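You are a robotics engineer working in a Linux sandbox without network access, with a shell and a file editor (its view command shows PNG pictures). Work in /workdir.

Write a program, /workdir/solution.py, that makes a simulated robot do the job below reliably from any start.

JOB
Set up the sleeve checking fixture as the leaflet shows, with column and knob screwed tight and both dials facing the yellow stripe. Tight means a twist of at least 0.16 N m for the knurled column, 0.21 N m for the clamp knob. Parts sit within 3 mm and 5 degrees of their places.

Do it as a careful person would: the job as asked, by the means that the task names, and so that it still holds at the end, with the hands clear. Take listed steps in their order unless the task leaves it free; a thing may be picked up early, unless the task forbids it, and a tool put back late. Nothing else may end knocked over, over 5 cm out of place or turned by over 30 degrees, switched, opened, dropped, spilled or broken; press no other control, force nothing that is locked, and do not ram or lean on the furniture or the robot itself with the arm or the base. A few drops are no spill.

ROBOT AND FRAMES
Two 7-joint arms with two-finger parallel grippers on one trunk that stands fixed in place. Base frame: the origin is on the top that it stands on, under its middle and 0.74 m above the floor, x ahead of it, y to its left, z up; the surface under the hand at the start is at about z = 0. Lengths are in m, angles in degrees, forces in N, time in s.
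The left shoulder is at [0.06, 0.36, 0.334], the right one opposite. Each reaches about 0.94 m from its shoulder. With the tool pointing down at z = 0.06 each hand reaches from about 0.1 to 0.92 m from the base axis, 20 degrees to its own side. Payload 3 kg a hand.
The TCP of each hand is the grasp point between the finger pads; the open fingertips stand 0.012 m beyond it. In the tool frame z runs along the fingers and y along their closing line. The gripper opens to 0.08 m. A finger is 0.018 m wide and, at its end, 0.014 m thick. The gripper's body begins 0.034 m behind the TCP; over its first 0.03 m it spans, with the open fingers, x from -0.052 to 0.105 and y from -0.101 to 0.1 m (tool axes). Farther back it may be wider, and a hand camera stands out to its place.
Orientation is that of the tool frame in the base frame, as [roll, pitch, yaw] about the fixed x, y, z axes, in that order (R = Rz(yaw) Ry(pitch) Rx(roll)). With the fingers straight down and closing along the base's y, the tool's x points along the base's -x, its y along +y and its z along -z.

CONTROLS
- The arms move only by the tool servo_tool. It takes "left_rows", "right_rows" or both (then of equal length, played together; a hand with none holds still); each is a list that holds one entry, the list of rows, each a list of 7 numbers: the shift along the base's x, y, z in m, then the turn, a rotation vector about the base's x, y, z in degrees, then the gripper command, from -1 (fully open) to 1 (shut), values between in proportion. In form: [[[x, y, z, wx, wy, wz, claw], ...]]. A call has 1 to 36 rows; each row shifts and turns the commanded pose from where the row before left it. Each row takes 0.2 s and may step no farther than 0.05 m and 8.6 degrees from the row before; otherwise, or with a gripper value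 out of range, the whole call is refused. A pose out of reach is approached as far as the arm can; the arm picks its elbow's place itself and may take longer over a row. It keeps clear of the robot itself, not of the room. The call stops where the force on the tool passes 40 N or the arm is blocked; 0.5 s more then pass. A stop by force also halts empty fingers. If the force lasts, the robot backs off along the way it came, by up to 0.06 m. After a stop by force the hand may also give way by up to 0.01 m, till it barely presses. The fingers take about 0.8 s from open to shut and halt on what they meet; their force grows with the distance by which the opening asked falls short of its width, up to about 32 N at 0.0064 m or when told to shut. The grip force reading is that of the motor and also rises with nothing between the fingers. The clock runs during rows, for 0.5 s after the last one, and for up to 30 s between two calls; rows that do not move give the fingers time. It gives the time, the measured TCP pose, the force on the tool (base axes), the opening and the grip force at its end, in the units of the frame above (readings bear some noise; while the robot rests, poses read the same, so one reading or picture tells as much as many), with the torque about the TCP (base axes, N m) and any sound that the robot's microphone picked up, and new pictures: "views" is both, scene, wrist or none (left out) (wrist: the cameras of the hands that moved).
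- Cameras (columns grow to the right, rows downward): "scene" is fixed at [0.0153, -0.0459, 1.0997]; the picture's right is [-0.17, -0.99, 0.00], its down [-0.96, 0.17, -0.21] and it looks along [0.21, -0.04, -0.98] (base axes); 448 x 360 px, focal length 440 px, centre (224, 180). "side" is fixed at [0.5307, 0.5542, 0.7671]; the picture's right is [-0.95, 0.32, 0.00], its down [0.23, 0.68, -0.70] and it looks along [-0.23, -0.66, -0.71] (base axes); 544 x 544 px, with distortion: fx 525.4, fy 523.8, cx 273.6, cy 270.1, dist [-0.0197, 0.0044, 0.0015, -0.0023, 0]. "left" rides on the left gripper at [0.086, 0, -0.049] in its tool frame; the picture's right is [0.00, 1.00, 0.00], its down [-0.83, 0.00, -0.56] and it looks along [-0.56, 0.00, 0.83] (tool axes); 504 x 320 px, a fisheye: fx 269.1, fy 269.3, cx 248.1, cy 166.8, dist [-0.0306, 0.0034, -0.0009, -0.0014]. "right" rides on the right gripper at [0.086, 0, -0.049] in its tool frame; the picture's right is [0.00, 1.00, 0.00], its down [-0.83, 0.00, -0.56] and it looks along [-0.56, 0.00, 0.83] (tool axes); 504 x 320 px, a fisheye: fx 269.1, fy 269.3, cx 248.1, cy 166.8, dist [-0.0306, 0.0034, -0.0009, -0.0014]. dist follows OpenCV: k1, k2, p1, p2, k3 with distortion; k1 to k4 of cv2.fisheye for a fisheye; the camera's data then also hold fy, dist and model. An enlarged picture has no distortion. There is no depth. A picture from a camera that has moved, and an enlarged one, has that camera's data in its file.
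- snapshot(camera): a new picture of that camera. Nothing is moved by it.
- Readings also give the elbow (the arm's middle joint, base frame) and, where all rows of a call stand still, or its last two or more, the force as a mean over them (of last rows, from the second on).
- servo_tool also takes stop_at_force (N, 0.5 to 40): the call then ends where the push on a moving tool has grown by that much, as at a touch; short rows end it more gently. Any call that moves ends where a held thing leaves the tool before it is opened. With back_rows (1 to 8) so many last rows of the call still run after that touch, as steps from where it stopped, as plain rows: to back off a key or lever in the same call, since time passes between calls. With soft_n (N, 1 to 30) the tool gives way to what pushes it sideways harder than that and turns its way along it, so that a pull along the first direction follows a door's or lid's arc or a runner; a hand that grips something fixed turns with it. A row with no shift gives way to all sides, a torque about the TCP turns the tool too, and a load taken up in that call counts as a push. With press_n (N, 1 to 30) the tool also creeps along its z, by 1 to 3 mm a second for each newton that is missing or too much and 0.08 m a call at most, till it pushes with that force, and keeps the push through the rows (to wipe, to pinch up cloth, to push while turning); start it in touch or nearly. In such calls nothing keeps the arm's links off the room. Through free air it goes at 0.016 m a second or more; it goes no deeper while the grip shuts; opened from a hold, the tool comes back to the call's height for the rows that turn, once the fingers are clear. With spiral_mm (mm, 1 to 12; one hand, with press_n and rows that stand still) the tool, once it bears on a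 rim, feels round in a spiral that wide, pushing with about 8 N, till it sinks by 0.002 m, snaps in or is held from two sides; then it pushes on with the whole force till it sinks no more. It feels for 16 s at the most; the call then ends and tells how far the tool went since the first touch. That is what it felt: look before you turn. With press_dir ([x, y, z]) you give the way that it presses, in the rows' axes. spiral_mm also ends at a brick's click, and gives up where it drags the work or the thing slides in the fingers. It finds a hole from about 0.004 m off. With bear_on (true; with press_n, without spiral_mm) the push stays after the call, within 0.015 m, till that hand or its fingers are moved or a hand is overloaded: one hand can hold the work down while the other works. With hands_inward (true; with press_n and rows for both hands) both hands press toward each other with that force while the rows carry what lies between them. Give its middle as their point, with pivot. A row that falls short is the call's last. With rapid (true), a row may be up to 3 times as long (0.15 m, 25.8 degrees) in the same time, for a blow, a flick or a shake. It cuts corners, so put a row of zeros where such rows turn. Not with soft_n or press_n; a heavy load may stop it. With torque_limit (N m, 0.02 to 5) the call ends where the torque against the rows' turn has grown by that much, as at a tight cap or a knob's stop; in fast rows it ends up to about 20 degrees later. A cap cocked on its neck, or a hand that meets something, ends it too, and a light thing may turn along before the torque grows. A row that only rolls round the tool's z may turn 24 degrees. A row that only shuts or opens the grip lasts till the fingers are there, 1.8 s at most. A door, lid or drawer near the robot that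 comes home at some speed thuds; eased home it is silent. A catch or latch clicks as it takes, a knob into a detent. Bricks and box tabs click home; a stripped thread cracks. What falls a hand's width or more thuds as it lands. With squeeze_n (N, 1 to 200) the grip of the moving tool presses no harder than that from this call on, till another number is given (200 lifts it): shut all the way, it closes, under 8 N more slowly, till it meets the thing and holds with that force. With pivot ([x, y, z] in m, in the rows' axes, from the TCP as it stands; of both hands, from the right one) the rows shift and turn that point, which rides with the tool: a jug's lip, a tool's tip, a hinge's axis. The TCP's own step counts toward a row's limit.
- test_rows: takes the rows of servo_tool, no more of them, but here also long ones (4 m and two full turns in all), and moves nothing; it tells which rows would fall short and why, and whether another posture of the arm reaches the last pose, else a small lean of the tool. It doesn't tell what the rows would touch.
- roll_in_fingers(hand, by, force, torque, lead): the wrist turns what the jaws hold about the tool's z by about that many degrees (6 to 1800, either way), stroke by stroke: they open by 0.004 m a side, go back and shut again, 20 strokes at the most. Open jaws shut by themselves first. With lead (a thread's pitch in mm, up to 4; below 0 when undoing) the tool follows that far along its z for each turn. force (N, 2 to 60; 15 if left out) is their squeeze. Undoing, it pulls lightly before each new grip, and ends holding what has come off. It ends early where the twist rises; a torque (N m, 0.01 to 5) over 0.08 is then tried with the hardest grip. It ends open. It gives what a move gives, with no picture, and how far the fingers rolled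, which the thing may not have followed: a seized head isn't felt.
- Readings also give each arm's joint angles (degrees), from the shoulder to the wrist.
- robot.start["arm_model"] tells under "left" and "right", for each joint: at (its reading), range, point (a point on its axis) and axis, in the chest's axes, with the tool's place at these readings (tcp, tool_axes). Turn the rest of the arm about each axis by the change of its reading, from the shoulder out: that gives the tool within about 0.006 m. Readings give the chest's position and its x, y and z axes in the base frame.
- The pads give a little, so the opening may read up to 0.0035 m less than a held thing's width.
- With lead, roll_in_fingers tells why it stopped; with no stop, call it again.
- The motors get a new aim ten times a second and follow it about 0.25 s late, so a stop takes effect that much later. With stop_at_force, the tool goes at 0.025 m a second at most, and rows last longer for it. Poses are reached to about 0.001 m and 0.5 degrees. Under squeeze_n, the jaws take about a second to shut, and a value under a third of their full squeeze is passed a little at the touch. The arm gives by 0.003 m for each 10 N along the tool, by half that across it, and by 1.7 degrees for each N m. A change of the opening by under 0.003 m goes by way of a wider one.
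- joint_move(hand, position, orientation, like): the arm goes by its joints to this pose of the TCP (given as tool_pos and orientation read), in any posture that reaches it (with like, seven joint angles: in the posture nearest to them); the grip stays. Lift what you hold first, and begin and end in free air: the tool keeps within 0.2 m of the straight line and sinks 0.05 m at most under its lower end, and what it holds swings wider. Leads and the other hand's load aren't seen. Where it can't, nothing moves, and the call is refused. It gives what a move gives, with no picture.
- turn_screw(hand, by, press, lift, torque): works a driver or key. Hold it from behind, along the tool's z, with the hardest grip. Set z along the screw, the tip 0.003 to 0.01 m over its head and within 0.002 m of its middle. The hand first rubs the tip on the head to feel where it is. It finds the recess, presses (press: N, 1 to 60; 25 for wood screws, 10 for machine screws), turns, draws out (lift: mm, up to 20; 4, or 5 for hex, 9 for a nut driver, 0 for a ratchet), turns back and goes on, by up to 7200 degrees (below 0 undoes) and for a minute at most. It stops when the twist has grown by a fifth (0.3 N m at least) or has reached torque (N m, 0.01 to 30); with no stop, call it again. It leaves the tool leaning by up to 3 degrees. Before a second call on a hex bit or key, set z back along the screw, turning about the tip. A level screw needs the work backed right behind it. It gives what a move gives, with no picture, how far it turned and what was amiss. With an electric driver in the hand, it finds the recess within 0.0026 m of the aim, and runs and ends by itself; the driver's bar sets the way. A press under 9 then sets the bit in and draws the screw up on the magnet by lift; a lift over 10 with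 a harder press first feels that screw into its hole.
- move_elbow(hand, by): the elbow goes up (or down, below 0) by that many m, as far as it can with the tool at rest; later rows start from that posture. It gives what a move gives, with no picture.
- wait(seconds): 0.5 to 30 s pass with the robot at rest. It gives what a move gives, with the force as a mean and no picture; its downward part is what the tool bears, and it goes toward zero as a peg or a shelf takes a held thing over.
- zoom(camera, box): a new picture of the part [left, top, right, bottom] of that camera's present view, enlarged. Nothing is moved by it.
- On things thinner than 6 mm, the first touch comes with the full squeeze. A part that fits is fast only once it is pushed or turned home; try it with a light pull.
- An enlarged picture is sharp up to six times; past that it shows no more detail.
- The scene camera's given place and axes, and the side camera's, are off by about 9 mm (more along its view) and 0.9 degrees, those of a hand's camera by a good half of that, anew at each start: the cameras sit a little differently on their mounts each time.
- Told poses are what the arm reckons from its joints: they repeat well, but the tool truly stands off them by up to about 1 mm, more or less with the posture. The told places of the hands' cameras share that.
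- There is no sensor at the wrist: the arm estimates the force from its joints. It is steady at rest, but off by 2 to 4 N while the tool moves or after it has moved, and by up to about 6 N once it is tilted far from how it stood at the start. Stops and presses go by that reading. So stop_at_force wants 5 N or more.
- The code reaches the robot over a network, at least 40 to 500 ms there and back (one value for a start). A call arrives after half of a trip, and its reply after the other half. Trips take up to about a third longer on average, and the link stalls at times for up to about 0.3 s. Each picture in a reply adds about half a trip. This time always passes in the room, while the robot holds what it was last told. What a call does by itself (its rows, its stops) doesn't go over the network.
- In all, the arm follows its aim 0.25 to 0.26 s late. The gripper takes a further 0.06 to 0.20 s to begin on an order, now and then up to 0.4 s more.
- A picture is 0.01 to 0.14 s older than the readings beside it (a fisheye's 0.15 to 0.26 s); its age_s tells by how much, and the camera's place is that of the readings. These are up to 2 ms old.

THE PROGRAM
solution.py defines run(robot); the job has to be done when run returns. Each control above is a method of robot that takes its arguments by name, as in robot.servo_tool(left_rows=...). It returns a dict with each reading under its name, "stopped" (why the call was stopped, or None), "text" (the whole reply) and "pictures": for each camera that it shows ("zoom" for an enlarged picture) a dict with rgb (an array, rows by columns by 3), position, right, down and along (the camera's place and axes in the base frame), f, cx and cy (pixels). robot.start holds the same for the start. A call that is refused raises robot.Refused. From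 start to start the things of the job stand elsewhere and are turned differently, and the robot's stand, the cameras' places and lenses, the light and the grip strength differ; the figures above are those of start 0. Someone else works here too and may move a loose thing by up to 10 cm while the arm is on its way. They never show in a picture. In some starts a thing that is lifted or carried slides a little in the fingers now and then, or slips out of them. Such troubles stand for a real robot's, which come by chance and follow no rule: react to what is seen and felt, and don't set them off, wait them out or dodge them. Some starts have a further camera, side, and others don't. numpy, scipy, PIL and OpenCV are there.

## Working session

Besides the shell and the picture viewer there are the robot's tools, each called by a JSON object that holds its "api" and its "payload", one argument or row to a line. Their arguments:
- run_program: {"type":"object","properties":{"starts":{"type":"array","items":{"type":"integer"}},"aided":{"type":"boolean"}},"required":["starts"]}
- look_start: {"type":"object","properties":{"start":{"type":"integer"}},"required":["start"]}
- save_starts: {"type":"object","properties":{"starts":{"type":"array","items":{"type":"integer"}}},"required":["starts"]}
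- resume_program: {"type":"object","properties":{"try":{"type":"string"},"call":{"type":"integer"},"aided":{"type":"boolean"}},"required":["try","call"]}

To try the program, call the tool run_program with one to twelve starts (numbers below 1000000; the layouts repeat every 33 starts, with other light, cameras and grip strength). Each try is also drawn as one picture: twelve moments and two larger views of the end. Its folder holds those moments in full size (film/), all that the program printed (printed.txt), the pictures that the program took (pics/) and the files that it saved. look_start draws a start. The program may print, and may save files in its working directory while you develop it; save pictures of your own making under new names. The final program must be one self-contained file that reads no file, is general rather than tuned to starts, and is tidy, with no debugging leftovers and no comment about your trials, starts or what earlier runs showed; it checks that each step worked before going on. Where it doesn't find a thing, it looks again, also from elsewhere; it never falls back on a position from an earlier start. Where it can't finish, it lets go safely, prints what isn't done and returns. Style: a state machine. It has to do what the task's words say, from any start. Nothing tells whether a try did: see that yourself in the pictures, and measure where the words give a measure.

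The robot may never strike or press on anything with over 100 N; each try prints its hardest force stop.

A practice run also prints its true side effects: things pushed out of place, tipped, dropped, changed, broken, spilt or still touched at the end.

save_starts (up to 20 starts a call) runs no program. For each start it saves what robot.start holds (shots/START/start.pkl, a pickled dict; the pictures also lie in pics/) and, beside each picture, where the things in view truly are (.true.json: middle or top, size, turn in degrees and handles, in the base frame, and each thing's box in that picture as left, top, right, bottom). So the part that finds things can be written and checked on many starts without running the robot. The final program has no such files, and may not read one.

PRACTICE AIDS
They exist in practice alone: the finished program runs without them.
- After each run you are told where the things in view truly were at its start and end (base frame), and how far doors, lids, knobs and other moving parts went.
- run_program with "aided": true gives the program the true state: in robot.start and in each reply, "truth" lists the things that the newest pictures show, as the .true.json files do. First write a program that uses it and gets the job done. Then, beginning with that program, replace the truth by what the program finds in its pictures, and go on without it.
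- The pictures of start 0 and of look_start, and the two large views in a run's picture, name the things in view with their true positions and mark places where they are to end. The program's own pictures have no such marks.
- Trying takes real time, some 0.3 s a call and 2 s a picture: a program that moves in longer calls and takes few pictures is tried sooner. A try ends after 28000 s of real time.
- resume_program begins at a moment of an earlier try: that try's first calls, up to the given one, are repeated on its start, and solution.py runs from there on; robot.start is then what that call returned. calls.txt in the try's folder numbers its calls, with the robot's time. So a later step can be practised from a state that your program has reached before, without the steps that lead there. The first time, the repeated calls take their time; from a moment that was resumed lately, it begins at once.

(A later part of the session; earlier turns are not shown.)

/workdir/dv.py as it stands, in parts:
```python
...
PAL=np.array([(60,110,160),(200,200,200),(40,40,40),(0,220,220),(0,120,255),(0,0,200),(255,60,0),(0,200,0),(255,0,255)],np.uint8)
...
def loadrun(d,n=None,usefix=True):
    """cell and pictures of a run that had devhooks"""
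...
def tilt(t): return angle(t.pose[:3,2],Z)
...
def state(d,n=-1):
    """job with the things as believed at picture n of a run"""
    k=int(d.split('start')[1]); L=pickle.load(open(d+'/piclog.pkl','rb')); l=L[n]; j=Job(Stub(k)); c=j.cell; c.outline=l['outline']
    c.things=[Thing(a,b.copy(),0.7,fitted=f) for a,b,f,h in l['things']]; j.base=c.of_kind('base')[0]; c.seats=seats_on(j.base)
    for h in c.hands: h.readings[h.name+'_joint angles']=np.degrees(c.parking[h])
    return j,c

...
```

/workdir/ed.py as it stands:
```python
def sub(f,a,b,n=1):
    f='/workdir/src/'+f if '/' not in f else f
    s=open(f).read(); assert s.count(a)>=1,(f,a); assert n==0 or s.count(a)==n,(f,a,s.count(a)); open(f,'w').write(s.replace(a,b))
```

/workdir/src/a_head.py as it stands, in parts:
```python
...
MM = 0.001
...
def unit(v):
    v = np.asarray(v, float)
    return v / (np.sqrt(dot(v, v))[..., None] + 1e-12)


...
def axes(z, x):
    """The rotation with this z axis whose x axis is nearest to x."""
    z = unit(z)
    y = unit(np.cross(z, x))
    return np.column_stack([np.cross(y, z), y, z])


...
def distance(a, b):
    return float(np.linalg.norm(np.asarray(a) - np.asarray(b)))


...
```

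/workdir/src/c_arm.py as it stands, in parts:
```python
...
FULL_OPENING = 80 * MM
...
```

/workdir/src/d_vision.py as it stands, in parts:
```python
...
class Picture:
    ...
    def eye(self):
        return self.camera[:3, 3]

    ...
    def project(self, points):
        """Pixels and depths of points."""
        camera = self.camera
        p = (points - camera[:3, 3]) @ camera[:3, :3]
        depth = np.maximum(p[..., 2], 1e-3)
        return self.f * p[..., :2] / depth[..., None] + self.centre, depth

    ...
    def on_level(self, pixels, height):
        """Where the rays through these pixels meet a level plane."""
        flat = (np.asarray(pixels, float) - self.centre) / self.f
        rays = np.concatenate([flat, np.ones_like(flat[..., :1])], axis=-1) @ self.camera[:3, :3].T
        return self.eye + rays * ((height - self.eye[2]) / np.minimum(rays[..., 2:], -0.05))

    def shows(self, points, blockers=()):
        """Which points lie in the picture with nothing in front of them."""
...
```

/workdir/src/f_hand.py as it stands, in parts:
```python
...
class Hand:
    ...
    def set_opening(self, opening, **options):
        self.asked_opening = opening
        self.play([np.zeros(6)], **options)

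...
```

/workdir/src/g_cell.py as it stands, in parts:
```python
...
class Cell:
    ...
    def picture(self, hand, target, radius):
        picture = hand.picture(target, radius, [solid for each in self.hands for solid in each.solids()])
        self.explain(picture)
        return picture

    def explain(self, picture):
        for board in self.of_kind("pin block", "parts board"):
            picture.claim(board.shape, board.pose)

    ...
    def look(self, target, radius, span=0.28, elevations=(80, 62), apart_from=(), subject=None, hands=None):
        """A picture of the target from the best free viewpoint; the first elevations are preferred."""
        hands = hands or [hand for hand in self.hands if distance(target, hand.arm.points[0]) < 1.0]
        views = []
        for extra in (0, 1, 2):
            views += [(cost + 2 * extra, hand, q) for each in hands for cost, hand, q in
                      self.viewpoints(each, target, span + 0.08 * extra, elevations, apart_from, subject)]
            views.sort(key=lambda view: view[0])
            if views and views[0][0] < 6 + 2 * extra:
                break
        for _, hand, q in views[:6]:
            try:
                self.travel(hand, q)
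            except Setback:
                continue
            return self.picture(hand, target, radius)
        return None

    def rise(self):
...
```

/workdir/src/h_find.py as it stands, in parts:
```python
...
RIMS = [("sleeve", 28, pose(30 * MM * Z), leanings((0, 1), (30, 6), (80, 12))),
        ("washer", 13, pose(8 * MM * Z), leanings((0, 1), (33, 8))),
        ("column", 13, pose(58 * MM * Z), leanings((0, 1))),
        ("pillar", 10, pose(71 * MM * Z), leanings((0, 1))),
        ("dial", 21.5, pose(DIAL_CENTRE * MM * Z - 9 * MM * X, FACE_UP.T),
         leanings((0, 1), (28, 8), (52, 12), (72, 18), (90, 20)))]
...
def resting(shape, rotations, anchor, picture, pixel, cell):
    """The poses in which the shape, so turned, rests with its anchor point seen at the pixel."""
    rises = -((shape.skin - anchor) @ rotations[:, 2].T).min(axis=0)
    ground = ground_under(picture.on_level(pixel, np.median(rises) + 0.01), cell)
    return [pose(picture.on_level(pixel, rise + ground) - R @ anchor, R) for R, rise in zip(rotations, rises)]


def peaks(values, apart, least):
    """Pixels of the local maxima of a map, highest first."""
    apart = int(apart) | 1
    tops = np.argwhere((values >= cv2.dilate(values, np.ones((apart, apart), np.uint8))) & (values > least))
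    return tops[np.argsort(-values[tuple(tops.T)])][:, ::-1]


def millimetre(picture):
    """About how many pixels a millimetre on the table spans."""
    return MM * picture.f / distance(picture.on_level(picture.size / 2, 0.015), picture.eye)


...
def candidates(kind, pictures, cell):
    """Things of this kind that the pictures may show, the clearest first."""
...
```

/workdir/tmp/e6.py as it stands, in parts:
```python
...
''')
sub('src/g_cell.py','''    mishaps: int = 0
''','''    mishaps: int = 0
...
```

```bash
cd /workdir; export PYTHONPATH=.:$PYTHONPATH OMP_NUM_THREADS=1 OPENBLAS_NUM_THREADS=1
cat > tmp/m1.py <<'E'
from dv import *
d=sys.argv[1]; ns=[int(a) for a in sys.argv[2:]]
c,pics=loadrun(d,ns)
for p in pics: print(p.n,p.hand,np.round(p.target,3),p.eye.round(3))
ims=[np.vstack([cv2.resize(p.rgb[...,::-1],(320,320)),cv2.resize(PAL[p.colours],(320,320),interpolation=0)]) for p in pics]
cv2.imwrite('tmp/o.png',np.hstack(ims))
E
python3 tmp/m1.py runs/047_start244 103 104 105 107; sed -n 150,340p src/h_find.py
```

```text
103 right [0.43 0.1  0.01] [0.553 0.169 0.363]
104 right [0.23 0.1  0.01] [0.303 0.22  0.364]
105 right [0.347 0.112 0.033] [0.479 0.185 0.261]
107 right [0.326 0.107 0.06 ] [ 0.399 -0.024  0.288]
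# Round rims that betray a part: kind, radius, the rim's pose on the part, the ways in which it may lean
RIMS = [("sleeve", 28, pose(30 * MM * Z), leanings((0, 1), (30, 6), (80, 12))),
        ("washer", 13, pose(8 * MM * Z), leanings((0, 1), (33, 8))),
        ("column", 13, pose(58 * MM * Z), leanings((0, 1))),
        ("pillar", 10, pose(71 * MM * Z), leanings((0, 1))),
        ("dial", 21.5, pose(DIAL_CENTRE * MM * Z - 9 * MM * X, FACE_UP.T),
         leanings((0, 1), (28, 8), (52, 12), (72, 18), (90, 20)))]


def ground_under(point, cell):
    """The height of the table, board or base under a point."""
    tops = [solid.pose[2, 3] + solid.half[2] for thing in cell.of_kind(*GROUNDS)
            for solid in thing.solids() if solid.gap(np.r_[point[:2], solid.pose[2, 3]]) < 0]
    return max(tops, default=0.0)


def resting(shape, rotations, anchor, picture, pixel, cell):
    """The poses in which the shape, so turned, rests with its anchor point seen at the pixel."""
    rises = -((shape.skin - anchor) @ rotations[:, 2].T).min(axis=0)
    ground = ground_under(picture.on_level(pixel, np.median(rises) + 0.01), cell)
    return [pose(picture.on_level(pixel, rise + ground) - R @ anchor, R) for R, rise in zip(rotations, rises)]


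def peaks(values, apart, least):
    """Pixels of the local maxima of a map, highest first."""
    apart = int(apart) | 1
    tops = np.argwhere((values >= cv2.dilate(values, np.ones((apart, apart), np.uint8))) & (values > least))
    return tops[np.argsort(-values[tuple(tops.T)])][:, ::-1]


def millimetre(picture):
    """About how many pixels a millimetre on the table spans."""
    return MM * picture.f / distance(picture.on_level(picture.size / 2, 0.015), picture.eye)


def blob_sites(picture, classes, least, most, base):
    """The middles of patches of these colours and of about this half width, the base's yellow left out."""
    scale = millimetre(picture)
    mask = np.isin(picture.colours, classes).astype(np.uint8)
    behind = picture.on_level(np.column_stack([columns, rows]), 0.0)
    for patch in YELLOW_PATCHES if BRASS in classes else ():
        mask[rows, columns] &= ~patch.moved(base.pose).hides(behind, picture.eye)
    outlines = cv2.findContours(mask, cv2.RETR_CCOMP, cv2.CHAIN_APPROX_SIMPLE)[0]
    for outline in outlines:
        if cv2.contourArea(outline) < np.pi * (6 * scale) ** 2:
            cv2.drawContours(mask, [outline], -1, 1, cv2.FILLED)
    width = cv2.GaussianBlur(cv2.distanceTransform(np.pad(mask, 1), cv2.DIST_L2, 5)[1:-1, 1:-1], (0, 0), scale) / scale
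    return [pixel for pixel in peaks(width, 12 * scale, least * 0.8) if width[pixel[1], pixel[0]] < most]


def rim_sites(picture, radius, height, rotations, free):
    """Pixels at which circles of this radius have their middle, each with the way that it leans."""
    scale = millimetre(picture) / 2
    points = picture.on_level(picture.edges[free], height)
    along = picture.on_level((picture.edges + picture.edge_normals[:, ::-1] * [-1, 1])[free], height) - points
    planes = unit(np.cross(points - picture.eye, along))
    size = picture.size // 2
    votes = np.zeros((len(rotations), size[1], size[0]), np.float32)
    for layer, rotation in zip(votes, rotations):
        inward = radius * MM * unit(planes - np.outer(planes @ rotation[:, 2], rotation[:, 2]))
        pixels = picture.project(np.vstack([points + inward, points - inward]))[0]
        pixels = np.rint(pixels[picture.inside(pixels)] / 2).astype(int)
        np.add.at(layer, (pixels[:, 1], pixels[:, 0]), 1)
        blur = (0.6 + 0.04 * radius) * scale
        layer[:] = cv2.GaussianBlur(layer, (0, 0), blur) * blur ** 2 / (2 * radius * scale)
    best = votes.max(axis=0)
    return [(2 * pixel, rotations[np.argsort(-votes[:, pixel[1], pixel[0]])[:2 + len(rotations) // 3]])
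            for pixel in peaks(best, 1.2 * radius * scale, 0.2)[:5]]


def bridge_guesses(picture, cell):
    count, labels, stats, _ = cv2.connectedComponentsWithStats((picture.colours == BLUE).astype(np.uint8))
    for label in np.flatnonzero(stats[:, cv2.CC_STAT_AREA] > 250 * millimetre(picture) ** 2)[1:]:
        points = picture.on_level(np.argwhere(labels == label)[::7, ::-1], 0.018)
        points = points[picture.shows(points, [solid for thing in cell.of_kind("leaflet") for solid in thing.solids()])]
        if len(points) > 30:
            middle = points.mean(axis=0)
            along = np.linalg.svd(points - middle, full_matrices=False)[2][0]
            reach = (points - middle) @ along
            yield middle, [pose(middle + along * (end - 0.092 * np.sign(end)), axes(Z, np.cross(along, Z)) @ R)
                           @ pose(-6 * MM * Z) for end in (reach.min(), reach.max())
                           for R in (np.eye(3), turn(X, 15), turn(X, -15), turn(Y, 25), turn(Y, -25), turn(Y, 90))]


def sites(kind, picture, cell):
    """Places in a picture that may show a part of this kind, each with guesses of its pose."""
    shape = SHAPES[kind]
    taken = cell.fixed + [solid for thing in cell.things if thing.kind not in GROUNDS for solid in thing.solids()]
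    if kind == "bridge":
        yield from bridge_guesses(picture, cell)
    for block, (owner, x, y, _) in itertools.product(cell.of_kind("pin block"), PIN_BLOCK_HOLES):
        stored = block.pose @ pose(MM * np.array([x, y, PIN_BLOCK_TOP - PIN_LENGTHS.get(kind, 0)]))
        fits = owner == kind or (owner, kind) == ("bush", "button")
        if fits and picture.shows(apply(stored, shape.middle)[None])[0]:
            yield apply(stored, shape.middle), [stored]
    for seat in cell.open_seats(kind):
        if picture.shows(apply(seat.pose, shape.middle)[None])[0] and seat.tries:
            yield apply(seat.pose, shape.middle), [seat.pose, shifted(seat.pose, Z * seat.depth * MM / 2)]
    for _, classes, least, most, height in (blob for blob in BLOBS if blob[0] == kind):
        for pixel in blob_sites(picture, classes, least, most, *cell.of_kind("base")):
            place = picture.on_level(pixel, BASE_TOP * MM)
            if cell.on_table(place) and picture.shows(place[None], taken)[0]:
                yield place, resting(shape, ANY_WAY, height * MM * Z, picture, pixel, cell)
    for _, radius, rim, rotations in (rim for rim in RIMS if rim[0] == kind):
        height = 0.008 + (0.018 if kind == "dial" else rim[2, 3])
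        free = picture.shows(picture.on_level(picture.edges, 0.004), taken) & ~picture.claimed[1:]
        for pixel, leans in rim_sites(picture, radius, height, rotations, free):
            guesses = resting(shape, leans @ rim[:3, :3].T, rim[:3, 3], picture, pixel, cell)
            yield picture.on_level(pixel, height), guesses + [T @ flipped(kind) for T in guesses]


def about_dial(axis, degrees):
    return pose(DIAL_CENTRE * MM * Z, turn(axis, degrees)) @ pose(-DIAL_CENTRE * MM * Z)


def flipped(kind):
    """The turn that puts a part the other way up in the same room."""
    middle = SHAPES[kind].middle
    return about_dial(Z, 180) if kind == "dial" else pose(middle, turn(X, 180)) @ pose(-middle)


def shaken(T, shape, count=16):
    """The pose and some that lie a little off it."""
    about = pose(shape.middle)
    steps = np.random.default_rng(1).normal(size=(count, 6)) * np.repeat([0.7 * MM, 0.06], 3)
    return [T] + [T @ about @ nudge(step) @ inverse(about) for step in steps]


def best_fit(kind, guesses, pictures, blockers, samples=120):
    """The pose, near one of the guesses, that suits the pictures best, and its score."""
    shape = SHAPES[kind]
    pictures = showing(pictures, shape, guesses)[-4:]
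    fit = Fit(shape, guesses, pictures, blockers, samples=60).refine(4, 2).keep(4)
    if kind == "dial" and fit.score[0] > 0.12:
        spins = [T @ about_dial(X, degrees) for T in fit.poses for degrees in range(0, 360, 10)]
        fit = Fit(shape, spins, pictures, blockers, samples=90).refine(2).keep(4)
    if fit.score[0] > 0.22:
        guesses = [*fit.poses[1:], *shaken(fit.poses[0], shape)]
        guesses += [fit.poses[0] @ flipped(kind), *(fit.poses[0] @ pose(k * 6 * MM * X) for k in (-2, -1, 1, 2))]
        fit = Fit(shape, guesses, pictures, blockers, samples=samples).refine(1.5, 0.7).keep(1)
    return fit.poses[0], fit.score[0]


def settled(thing, pictures, cell):
    """A pose that stands flat on what is under it, if the pictures bear that out; else the pose as it is."""
    shape, T = thing.shape, thing.pose
    up = min(((X, -X) if thing.kind == "dial" else (Z, -Z)), key=lambda axis: angle(T[:3, :3] @ axis, Z))
    if angle(T[:3, :3] @ up, Z) > 14:
        return T
    rotation = aligning(T[:3, :3] @ up, Z) @ T[:3, :3]
    ground = ground_under(thing.middle, cell)
    height = -((shape.skin - shape.middle) @ rotation[2]).min()
    levels = {ground, ground - PIN_LENGTHS.get(thing.kind, 0) * MM}
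    guesses = [pose(np.r_[thing.middle[:2], level + height] - rotation @ shape.middle, rotation)
               for level in levels if abs(level + height - thing.middle[2]) < 7 * MM and level >= 0]
    if not guesses:
        return T
    pictures, blockers = showing(pictures, shape, guesses)[-4:], cell.solids(but=[thing])
    flat = Fit(shape, guesses, pictures, blockers, LEVEL, samples=200).refine(2, 1, 0.5).keep(1)
    loose = Fit(shape, [T], pictures, blockers, samples=200).refine(1, 0.5).keep(1)
    return flat.poses[0] if flat.score[0] > 0.93 * loose.score[0] - 0.01 else T


def overlaps(thing, cell):
    """Whether the thing would share its room with another thing or the robot."""
    entered = any(np.isfinite(seat.height_of(thing)) for seat in cell.open_seats(thing.kind))
    others = [other for other in cell.of_kind("leaflet", *COUNTS) if other is not thing and not (entered and other.fitted)
              and (other.kind == thing.kind or other.score > min(FAIR_FIT, thing.score))]
    sunk = clearance([solid for other in others for solid in other.solids()],
                     apply(thing.pose, thing.shape.skin)[:, None]) < -2 * MM
    grounds = cell.fixed + [solid for ground in cell.of_kind(*GROUNDS) for solid in ground.solids()]
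    return (sunk.mean() > 0.06 or clearance(grounds, thing.middle[None]) < -7 * MM
            or any(distance(thing.middle, other.middle) < 7 * MM for other in others))


def candidates(kind, pictures, cell):
    """Things of this kind that the pictures may show, the clearest first."""
    found, tried = [], []
    for picture in pictures:
        for place, guesses in sites(kind, picture, cell):
            if cell.on_table(place) and all(distance(place, other) > (0.004 if score < CLEAR_FIT else 0.012)
                                            for other, score in tried):
                thing = Thing(kind, *best_fit(kind, guesses, pictures, cell.solids()))
                tried.append((place, thing.score))
                if thing.score > FAINT_FIT:
                    found.append(thing)
    return sorted(found, key=lambda thing: -thing.score)
```

View /workdir/tmp/o.png

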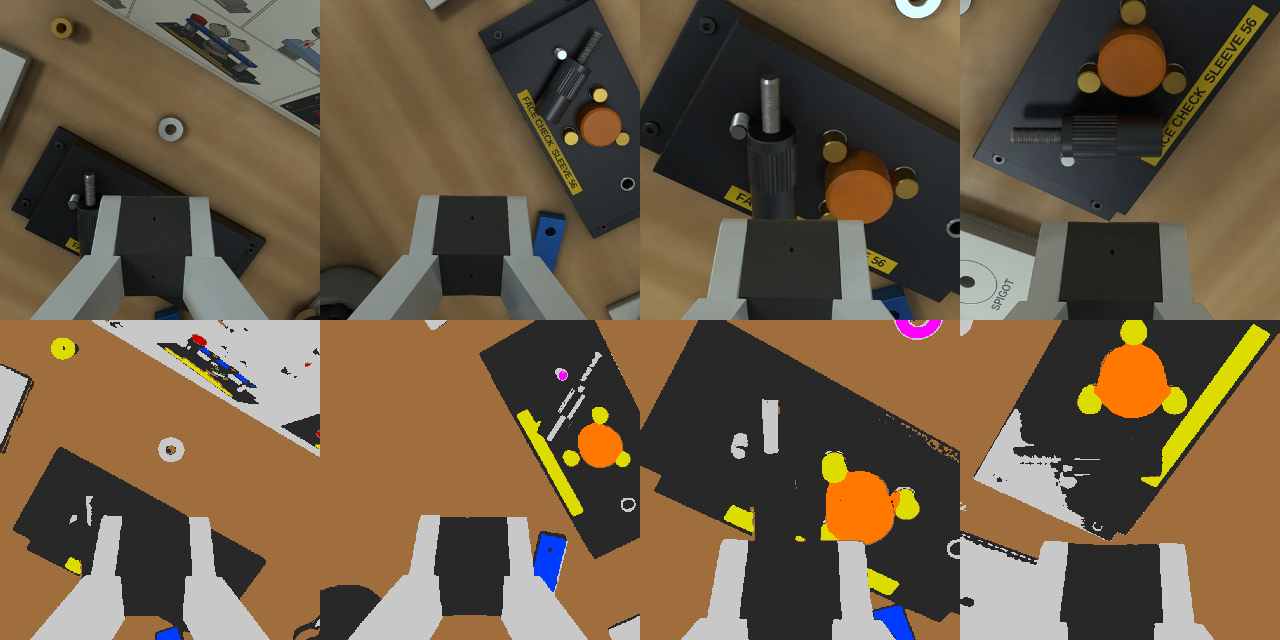

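```bash
cd /workdir; export PYTHONPATH=.:$PYTHONPATH OMP_NUM_THREADS=1 OPENBLAS_NUM_THREADS=1
cat src/bb_parts.py | sed -n 1,109p
cat > tmp/e1.py <<'E'
from ed import sub
sub('src/h_find.py','''def rim_sites(picture, radius, height, rotations, free):
    """Pixels at which circles of this radius have their middle, each with the way that it leans."""
    scale = millimetre(picture) / 2
    points = picture.on_level(picture.edges[free], height)
    along = picture.on_level((picture.edges + picture.edge_normals[:, ::-1] * [-1, 1])[free], height) - points
    planes = unit(np.cross(points - picture.eye, along))
    size''','''def level_edges(picture, height, free):
    """The free edges, taken to lie at this height: their points, directions and the normals of their planes of sight."""
    points = picture.on_level(picture.edges[free], height)
    along = unit(picture.on_level((picture.edges + picture.edge_normals[:, ::-1] * [-1, 1])[free], height) - points)
    return points, along, unit(np.cross(points - picture.eye, along))


def barrel_sites(picture, radius, length, free):
    """The middles of lying cylinders of this size, found by their two sides, each with the direction of its axis."""
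    height, ticks = 0.016 + radius * MM, np.arange(-200, 201) * MM
    points, along, planes = level_edges(picture, height, free)
    centre = picture.on_level(picture.size / 2, height)
    found = []
    for frame in (turn(Z, degrees) for degrees in range(0, 180, 4)):
        alike = np.abs(along @ frame[:, 0]) > 0.99
        x, y, _ = ((points[alike] - centre) @ frame).T
        offset = radius * MM / np.maximum(np.abs(planes[alike] @ frame[:, 1]), 0.3)
        sides = (np.histogram2d(x, y + sign * offset, [ticks[::2], ticks])[0].clip(0, 1) for sign in (-1, 1))
        votes = np.multiply(*(cv2.blur(cv2.dilate(side, np.ones((1, 3))), (1, length // 2)) for side in sides))
        found += [(votes[i, j], centre + frame @ [ticks[2 * i], ticks[j], 0], frame[:, 0])
                  for j, i in peaks(cv2.GaussianBlur(votes, (0, 0), 1), 25, 0.1)]
    found.sort(key=lambda site: -site[0])
    return [(middle, axis) for k, (_, middle, axis) in enumerate(found)
            if all(distance(middle, better) > 8 * MM for _, better, _ in found[:k])][:10]


def rim_sites(picture, radius, height, rotations, free):
    """Pixels at which circles of this radius have their middle, each with the way that it leans."""
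    scale = millimetre(picture) / 2
    points, _, planes = level_edges(picture, height, free)
    size''')
sub('src/h_find.py','''def ground_under(point''','''# Barrels that betray a part where it lies on ground of its own colour: kind, radius, length, height of their middle
BARRELS = [("column", 13, 56, 29), ("pillar", 10, 56, 43)]


def ground_under(point''')
sub('src/h_find.py','''(90, 20)))]


# Barrels''','''(90, 20)))]

# Barrels''')
sub('src/h_find.py','''    for _, radius, rim, rotations in (rim for rim in RIMS if rim[0] == kind):
        height = 0.008 + (0.018 if kind == "dial" else rim[2, 3])
        free = picture.shows(picture.on_level(picture.edges, 0.004), taken) & ~picture.claimed[1:]
''','''    free = picture.shows(picture.on_level(picture.edges, 0.004), taken) & ~picture.claimed[1:]
    for _, radius, length, height in (barrel for barrel in BARRELS if barrel[0] == kind):
        for place, axis in barrel_sites(picture, radius, length, free):
            if ground_under(place, cell) > 0:
                rotations, pixel = np.array([axes(axis, Z), axes(-axis, Z)]), picture.project(place)[0]
                yield place, [T for step in range(-15, 16, 5)
                              for T in resting(shape, rotations, (height + step) * MM * Z, picture, pixel, cell)]
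    for _, radius, rim, rotations in (rim for rim in RIMS if rim[0] == kind):
        height = 0.008 + (0.018 if kind == "dial" else rim[2, 3])
''')
sub('src/g_cell.py','''                continue
            return self.picture(hand, target, radius)''','''                continue
            if hand.held is None and hand.asked_opening < 0.9 * FULL_OPENING:
                hand.set_opening(FULL_OPENING)
            return self.picture(hand, target, radius)''')
E
python3 tmp/e1.py
cat > tmp/b1.py <<'E'
from dv import *
d='runs/047_start244'; true=np.array([0.339,0.125,0.035])
j,cc=state(d,104); L=pickle.load(open(d+'/piclog.pkl','rb'))
ns=[i for i,l in enumerate(L) if i>=102 and distance(l['target'],true)<0.15][:30]
c,pics=loadrun(d,ns)
for p in pics:
    cc.explain(p)
    if not p.shows(true[None])[0]: continue
    t=time.time(); cs=candidates('column',[p],cc)
    print(p.n,round(distance(p.eye,true),2),round(time.time()-t,1),[(round(x.score,2),int(distance(x.middle,true)*1e3),int(tilt(x))) for x in cs[:4]])
E
python3 tmp/b1.py | sed 's/np.float64//g'
```

```text
# ---------------------------------------------------------------- the things of the job, in mm

BASE_TOP = 22
BASE_HOLES = {"rest": [(-28, 0), (14, 24.25), (14, -24.25)], "centre": (0, 0), "pillar": (0, -76), "stud": (0, 76)}
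LABEL = (-53.7, -42.3), (-60.3, 60.3)
YELLOW_PATCHES = [box((-56, -40), (-63, 63), (21, 23)), box((-60, -56), (-107, 107), (0, 22))]
PIN_BLOCK_TOP = 19
PIN_BLOCK_HOLES = [("pillar", 5, 50, 13), ("spigot", 5, -50, 22), ("bush", 68, 40, 13), ("bush", 68, -40, 13),
                   ("button", -55, 62, 10), ("button", -55, 0, 10), ("button", -55, -62, 10)]
BUSH_SPACING = 26.5
DIAL_CENTRE = 64
LEAFLET_PANEL = 80.3
LEAFLET_SLOPE = pose((-96 * MM, 0, 3 * MM), turn(Y, -60))


def rectangle(xs, ys, z):
    return [(xs[0], ys[0], z), (xs[1], ys[0], z), (xs[1], ys[1], z), (xs[0], ys[1], z)]


def base_shape():
    """The stripe is on the -x side."""
    shape = Shape().block((-57.7, 50.3), (-105, 105), (0, BASE_TOP), crease=0.1)
    shape.solids += [box((-57.7, 50.3), (-128, 128), (0, 6)), cylinder(5, (0, 36), BASE_HOLES["stud"])]
    shape.solids += [cylinder(5, (0, 11), (x, y)) for x in (-42, 34) for y in (-118, 118)]
    for hole in (*BASE_HOLES["rest"], BASE_HOLES["centre"], BASE_HOLES["pillar"]):
        shape.circle(7.4, (*hole, BASE_TOP)).bore(5.3, hole)
    return shape.outline(rectangle(*LABEL, BASE_TOP)).done()


def pin_block_shape():
    shape = Shape(3).block((-92, 92), (-95, 95), (0, PIN_BLOCK_TOP), crease=0.2)
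    for kind, x, y, ring in PIN_BLOCK_HOLES:
        radius = 7.3 if kind == "bush" else 5.7
        shape.circle(ring, (x, y, PIN_BLOCK_TOP)).circle(radius, (x, y, PIN_BLOCK_TOP)).bore(radius, (x, y))
    return shape.done()


def parts_board_shape():
    shape = Shape(3).block((-122, 122), (-120, 120), (0, 8), crease=0.2).block((71, 103), (-75, 75), (8, 48))
    for y in (75, -45):
        shape.block((-112, -72), (y - 5, y + 5), (8, 18))
    for x, y, z, radius in ((3, 0, 8, 31), (-2, 85, 8, 16), (10, -85.5, 8, 20), (-44, -85.5, 8, 16),
                            (87, 42, 48, 4.5), (87, -42, 48, 4.5)):
        shape.circle(radius, (x, y, z))
    return shape.done()


def leaflet_shape():
    """A sheet that leans away from the robot, with its grid of panels."""
    sheet = Shape(5).outline(rectangle((0, 297), (-210, 210), 0)).outline(rectangle((7.5, 269), (-200, 200), 0))
    for x in (95, 183):
        sheet.line((x, -200, 0), (x, 200, 0))
    for y in LEAFLET_PANEL * np.array([-1.5, -0.5, 0.5, 1.5]):
        sheet.line((95, y, 0), (269, y, 0))
    shape = Shape()
    for edges in sheet.edge_list:
        shape.add_edges(LEAFLET_SLOPE, edges[:, :3] / MM, edges[:, 3:6], Z, Z, 1.0)
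    shape.solids = [box((0, 302), (-214, 214), (-150, 3)).moved(LEAFLET_SLOPE), box((-97, 97), (-210, 210), (0, 4))]
    return shape.done()


def bridge_shape():
    shape = Shape().block((-14, 14), (-92, 92), (0, 12), "blue", crease=0.3)
    for y, radius in ((76, 5.5), (BUSH_SPACING, 7.1)):
        for side, (z, normal) in itertools.product((-1, 1), ((0, -Z), (12, Z))):
            shape.circle(radius, (0, side * y, z), normal=normal)
    return shape.done()


def dial_shape():
    """The stem runs up the z axis from the tip, and the face looks along -x."""
    shape = Shape(1.5, range(2, 37, 2))
    shape.lathe([(1, 0), (2, 1), (2, 13), (4, 14), (4, 37), (6.5, 37), (6.5, 43)],
                [(2, 0, 13), (4, 13, 37), (6.5, 37, 44)])
    shape.lathe([(3.5, 85), (3.5, 91.5), (0, 92)], [(3.5, 84, 92)])
    return shape.lathe([(0, -9, "shiny"), (19.5, -9), (20.5, -8), (20.5, 3), (22, 3, "dark"), (22, 9, "dark"),
                        (19.3, 9, "light"), (0, 9)], [(20.5, -9, 9), (22, 3, 9)],
                       pose(Z * DIAL_CENTRE * MM, turn(Y, -90)), 0.3).done()


def knob_shape():
    shape = Shape(1.5).circle(5, (0, 0, 0), 4, -Z)
    return shape.lathe([(5, 0, "red"), (15, 0, "red"), (17, 1.3, "red"), (17, 16.3, "red"), (14, 19.3), (0, 19.3)],
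                       [(16.5, 0, 19)]).done()


def turned(profile, solids, spacing=1.5):
    return Shape(spacing).lathe(profile, solids).done()


SHAPES = {
    "base": base_shape(), "pin block": pin_block_shape(), "parts board": parts_board_shape(),
    "leaflet": leaflet_shape(), "bridge": bridge_shape(), "dial": dial_shape(), "knob": knob_shape(),
    "button": turned([(0, 0), (3.8, 0), (5, 1.2), (5, 13), (7, 13, "brass"), (7, 23.2), (6.2, 24, "brass"), (0, 24)],
                     [(5, 0, 24), (7, 13, 24)], 1.0),
    "spigot": turned([(0, 0), (3.8, 0), (5, 1.2), (5, 13, "orange"), (18.8, 13, "orange"), (18.8, 32),
                      (16.8, 34, "orange"), (0, 34)], [(5, 0, 34), (18.6, 13, 34)]),
    "column": turned([(5, 0, "dark"), (13, 0, "dark"), (13, 58, "dark"), (5, 58), (5, 88), (4, 89, "grey"), (0, 89)],
                     [(13, 0, 58), (5, 58, 89)]),
    "pillar": turned([(0, 0), (5, 0), (5, 13), (10, 13), (10, 71, "grey"), (4.9, 71), (4.9, 85), (3.1, 88, "grey"),
                      (0, 88)], [(5, 0, 13), (10, 13, 71), (4.9, 71, 88)]),
    "sleeve": turned([(19, 0), (28, 0), (28, 18.5, "green"), (28, 24), (28, 30, "grey"), (25, 30), (25, 24.6, "grey"),
                      (19.2, 17.7), (19, 0)], [(28, 0, 30)]),
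    "washer": turned([(5.3, 0), (13, 0), (13, 7.4), (12.4, 8, "grey"), (5.6, 8), (5.3, 0)], [(13, 0, 8)], 1.2),
    "bush": turned([(4.3, 0, "brass"), (6.8, 0, "brass"), (6.8, 11, "brass"), (10, 11, "brass"), (10, 19.4),
                    (9.4, 20, "brass"), (5.2, 20), (4.3, 19), (4.3, 0)], [(6.8, 0, 20), (10, 11, 20)], 1.0),
}
102 0.36 0.4 [((0.54), 33, 90), ((0.38), 64, 73), ((0.38), 41, 83)]
103 0.39 0.5 [((0.45), 206, 2), ((0.39), 199, 55), ((0.37), 207, 7), ((0.31), 228, 174)]
104 0.34 0.5 [((0.63), 1, 89), ((0.49), 79, 86), ((0.49), 79, 86), ((0.36), 55, 33)]
105 0.27 0.6 [((0.6), 10, 90), ((0.55), 2, 91), ((0.41), 38, 69), ((0.32), 83, 101)]
106 0.28 0.4 [((0.54), 26, 88), ((0.5), 3, 88), ((0.31), 92, 107)]
107 0.3 0.5 [((0.62), 2, 88)]
108 0.31 0.7 [((0.5), 2, 90), ((0.3), 37, 43)]
109 0.29 0.6 [((0.53), 4, 91), ((0.53), 3, 91), ((0.34), 82, 106), ((0.3), 84, 37)]
110 0.29 0.8 [((0.58), 64, 86), ((0.58), 63, 84), ((0.56), 5, 89), ((0.56), 6, 89)]
143 0.31 0.6 [((0.51), 5, 90), ((0.36), 84, 24), ((0.34), 31, 65)]
144 0.32 0.6 [((0.59), 5, 90), ((0.44), 38, 78), ((0.39), 23, 69)]
146 0.3 0.5 [((0.62), 5, 92), ((0.5), 177, 153), ((0.37), 100, 52)]
149 0.32 0.4 [((0.61), 0, 90), ((0.31), 55, 110)]
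151 0.29 0.5 [((0.48), 6, 92), ((0.36), 135, 66)]
155 0.28 0.6 [((0.68), 3, 88), ((0.34), 34, 86)]
156 0.26 0.7 [((0.61), 30, 90), ((0.39), 89, 65), ((0.36), 55, 91), ((0.32), 52, 86)]
180 0.32 0.9 [((0.51), 14, 91), ((0.44), 66, 80), ((0.44), 65, 93), ((0.43), 66, 94)]
181 0.32 0.9 [((0.45), 204, 101), ((0.43), 1, 91), ((0.35), 33, 35), ((0.32), 47, 29)]
182 0.32 0.8 [((0.53), 4, 88)]
183 0.3 0.7 [((0.59), 2, 90), ((0.4), 51, 30), ((0.36), 75, 32), ((0.33), 36, 95)]
184 0.26 0.8 [((0.54), 8, 86), ((0.42), 31, 22), ((0.37), 54, 164), ((0.31), 49, 27)]
185 0.27 0.5 [((0.56), 6, 92), ((0.54), 5, 91), ((0.34), 27, 74), ((0.3), 70, 118)]
186 0.31 0.6 [((0.53), 3, 90), ((0.34), 42, 53)]
187 0.36 0.6 [((0.48), 253, 94), ((0.48), 138, 35), ((0.47), 30, 89), ((0.41), 203, 175)]
```

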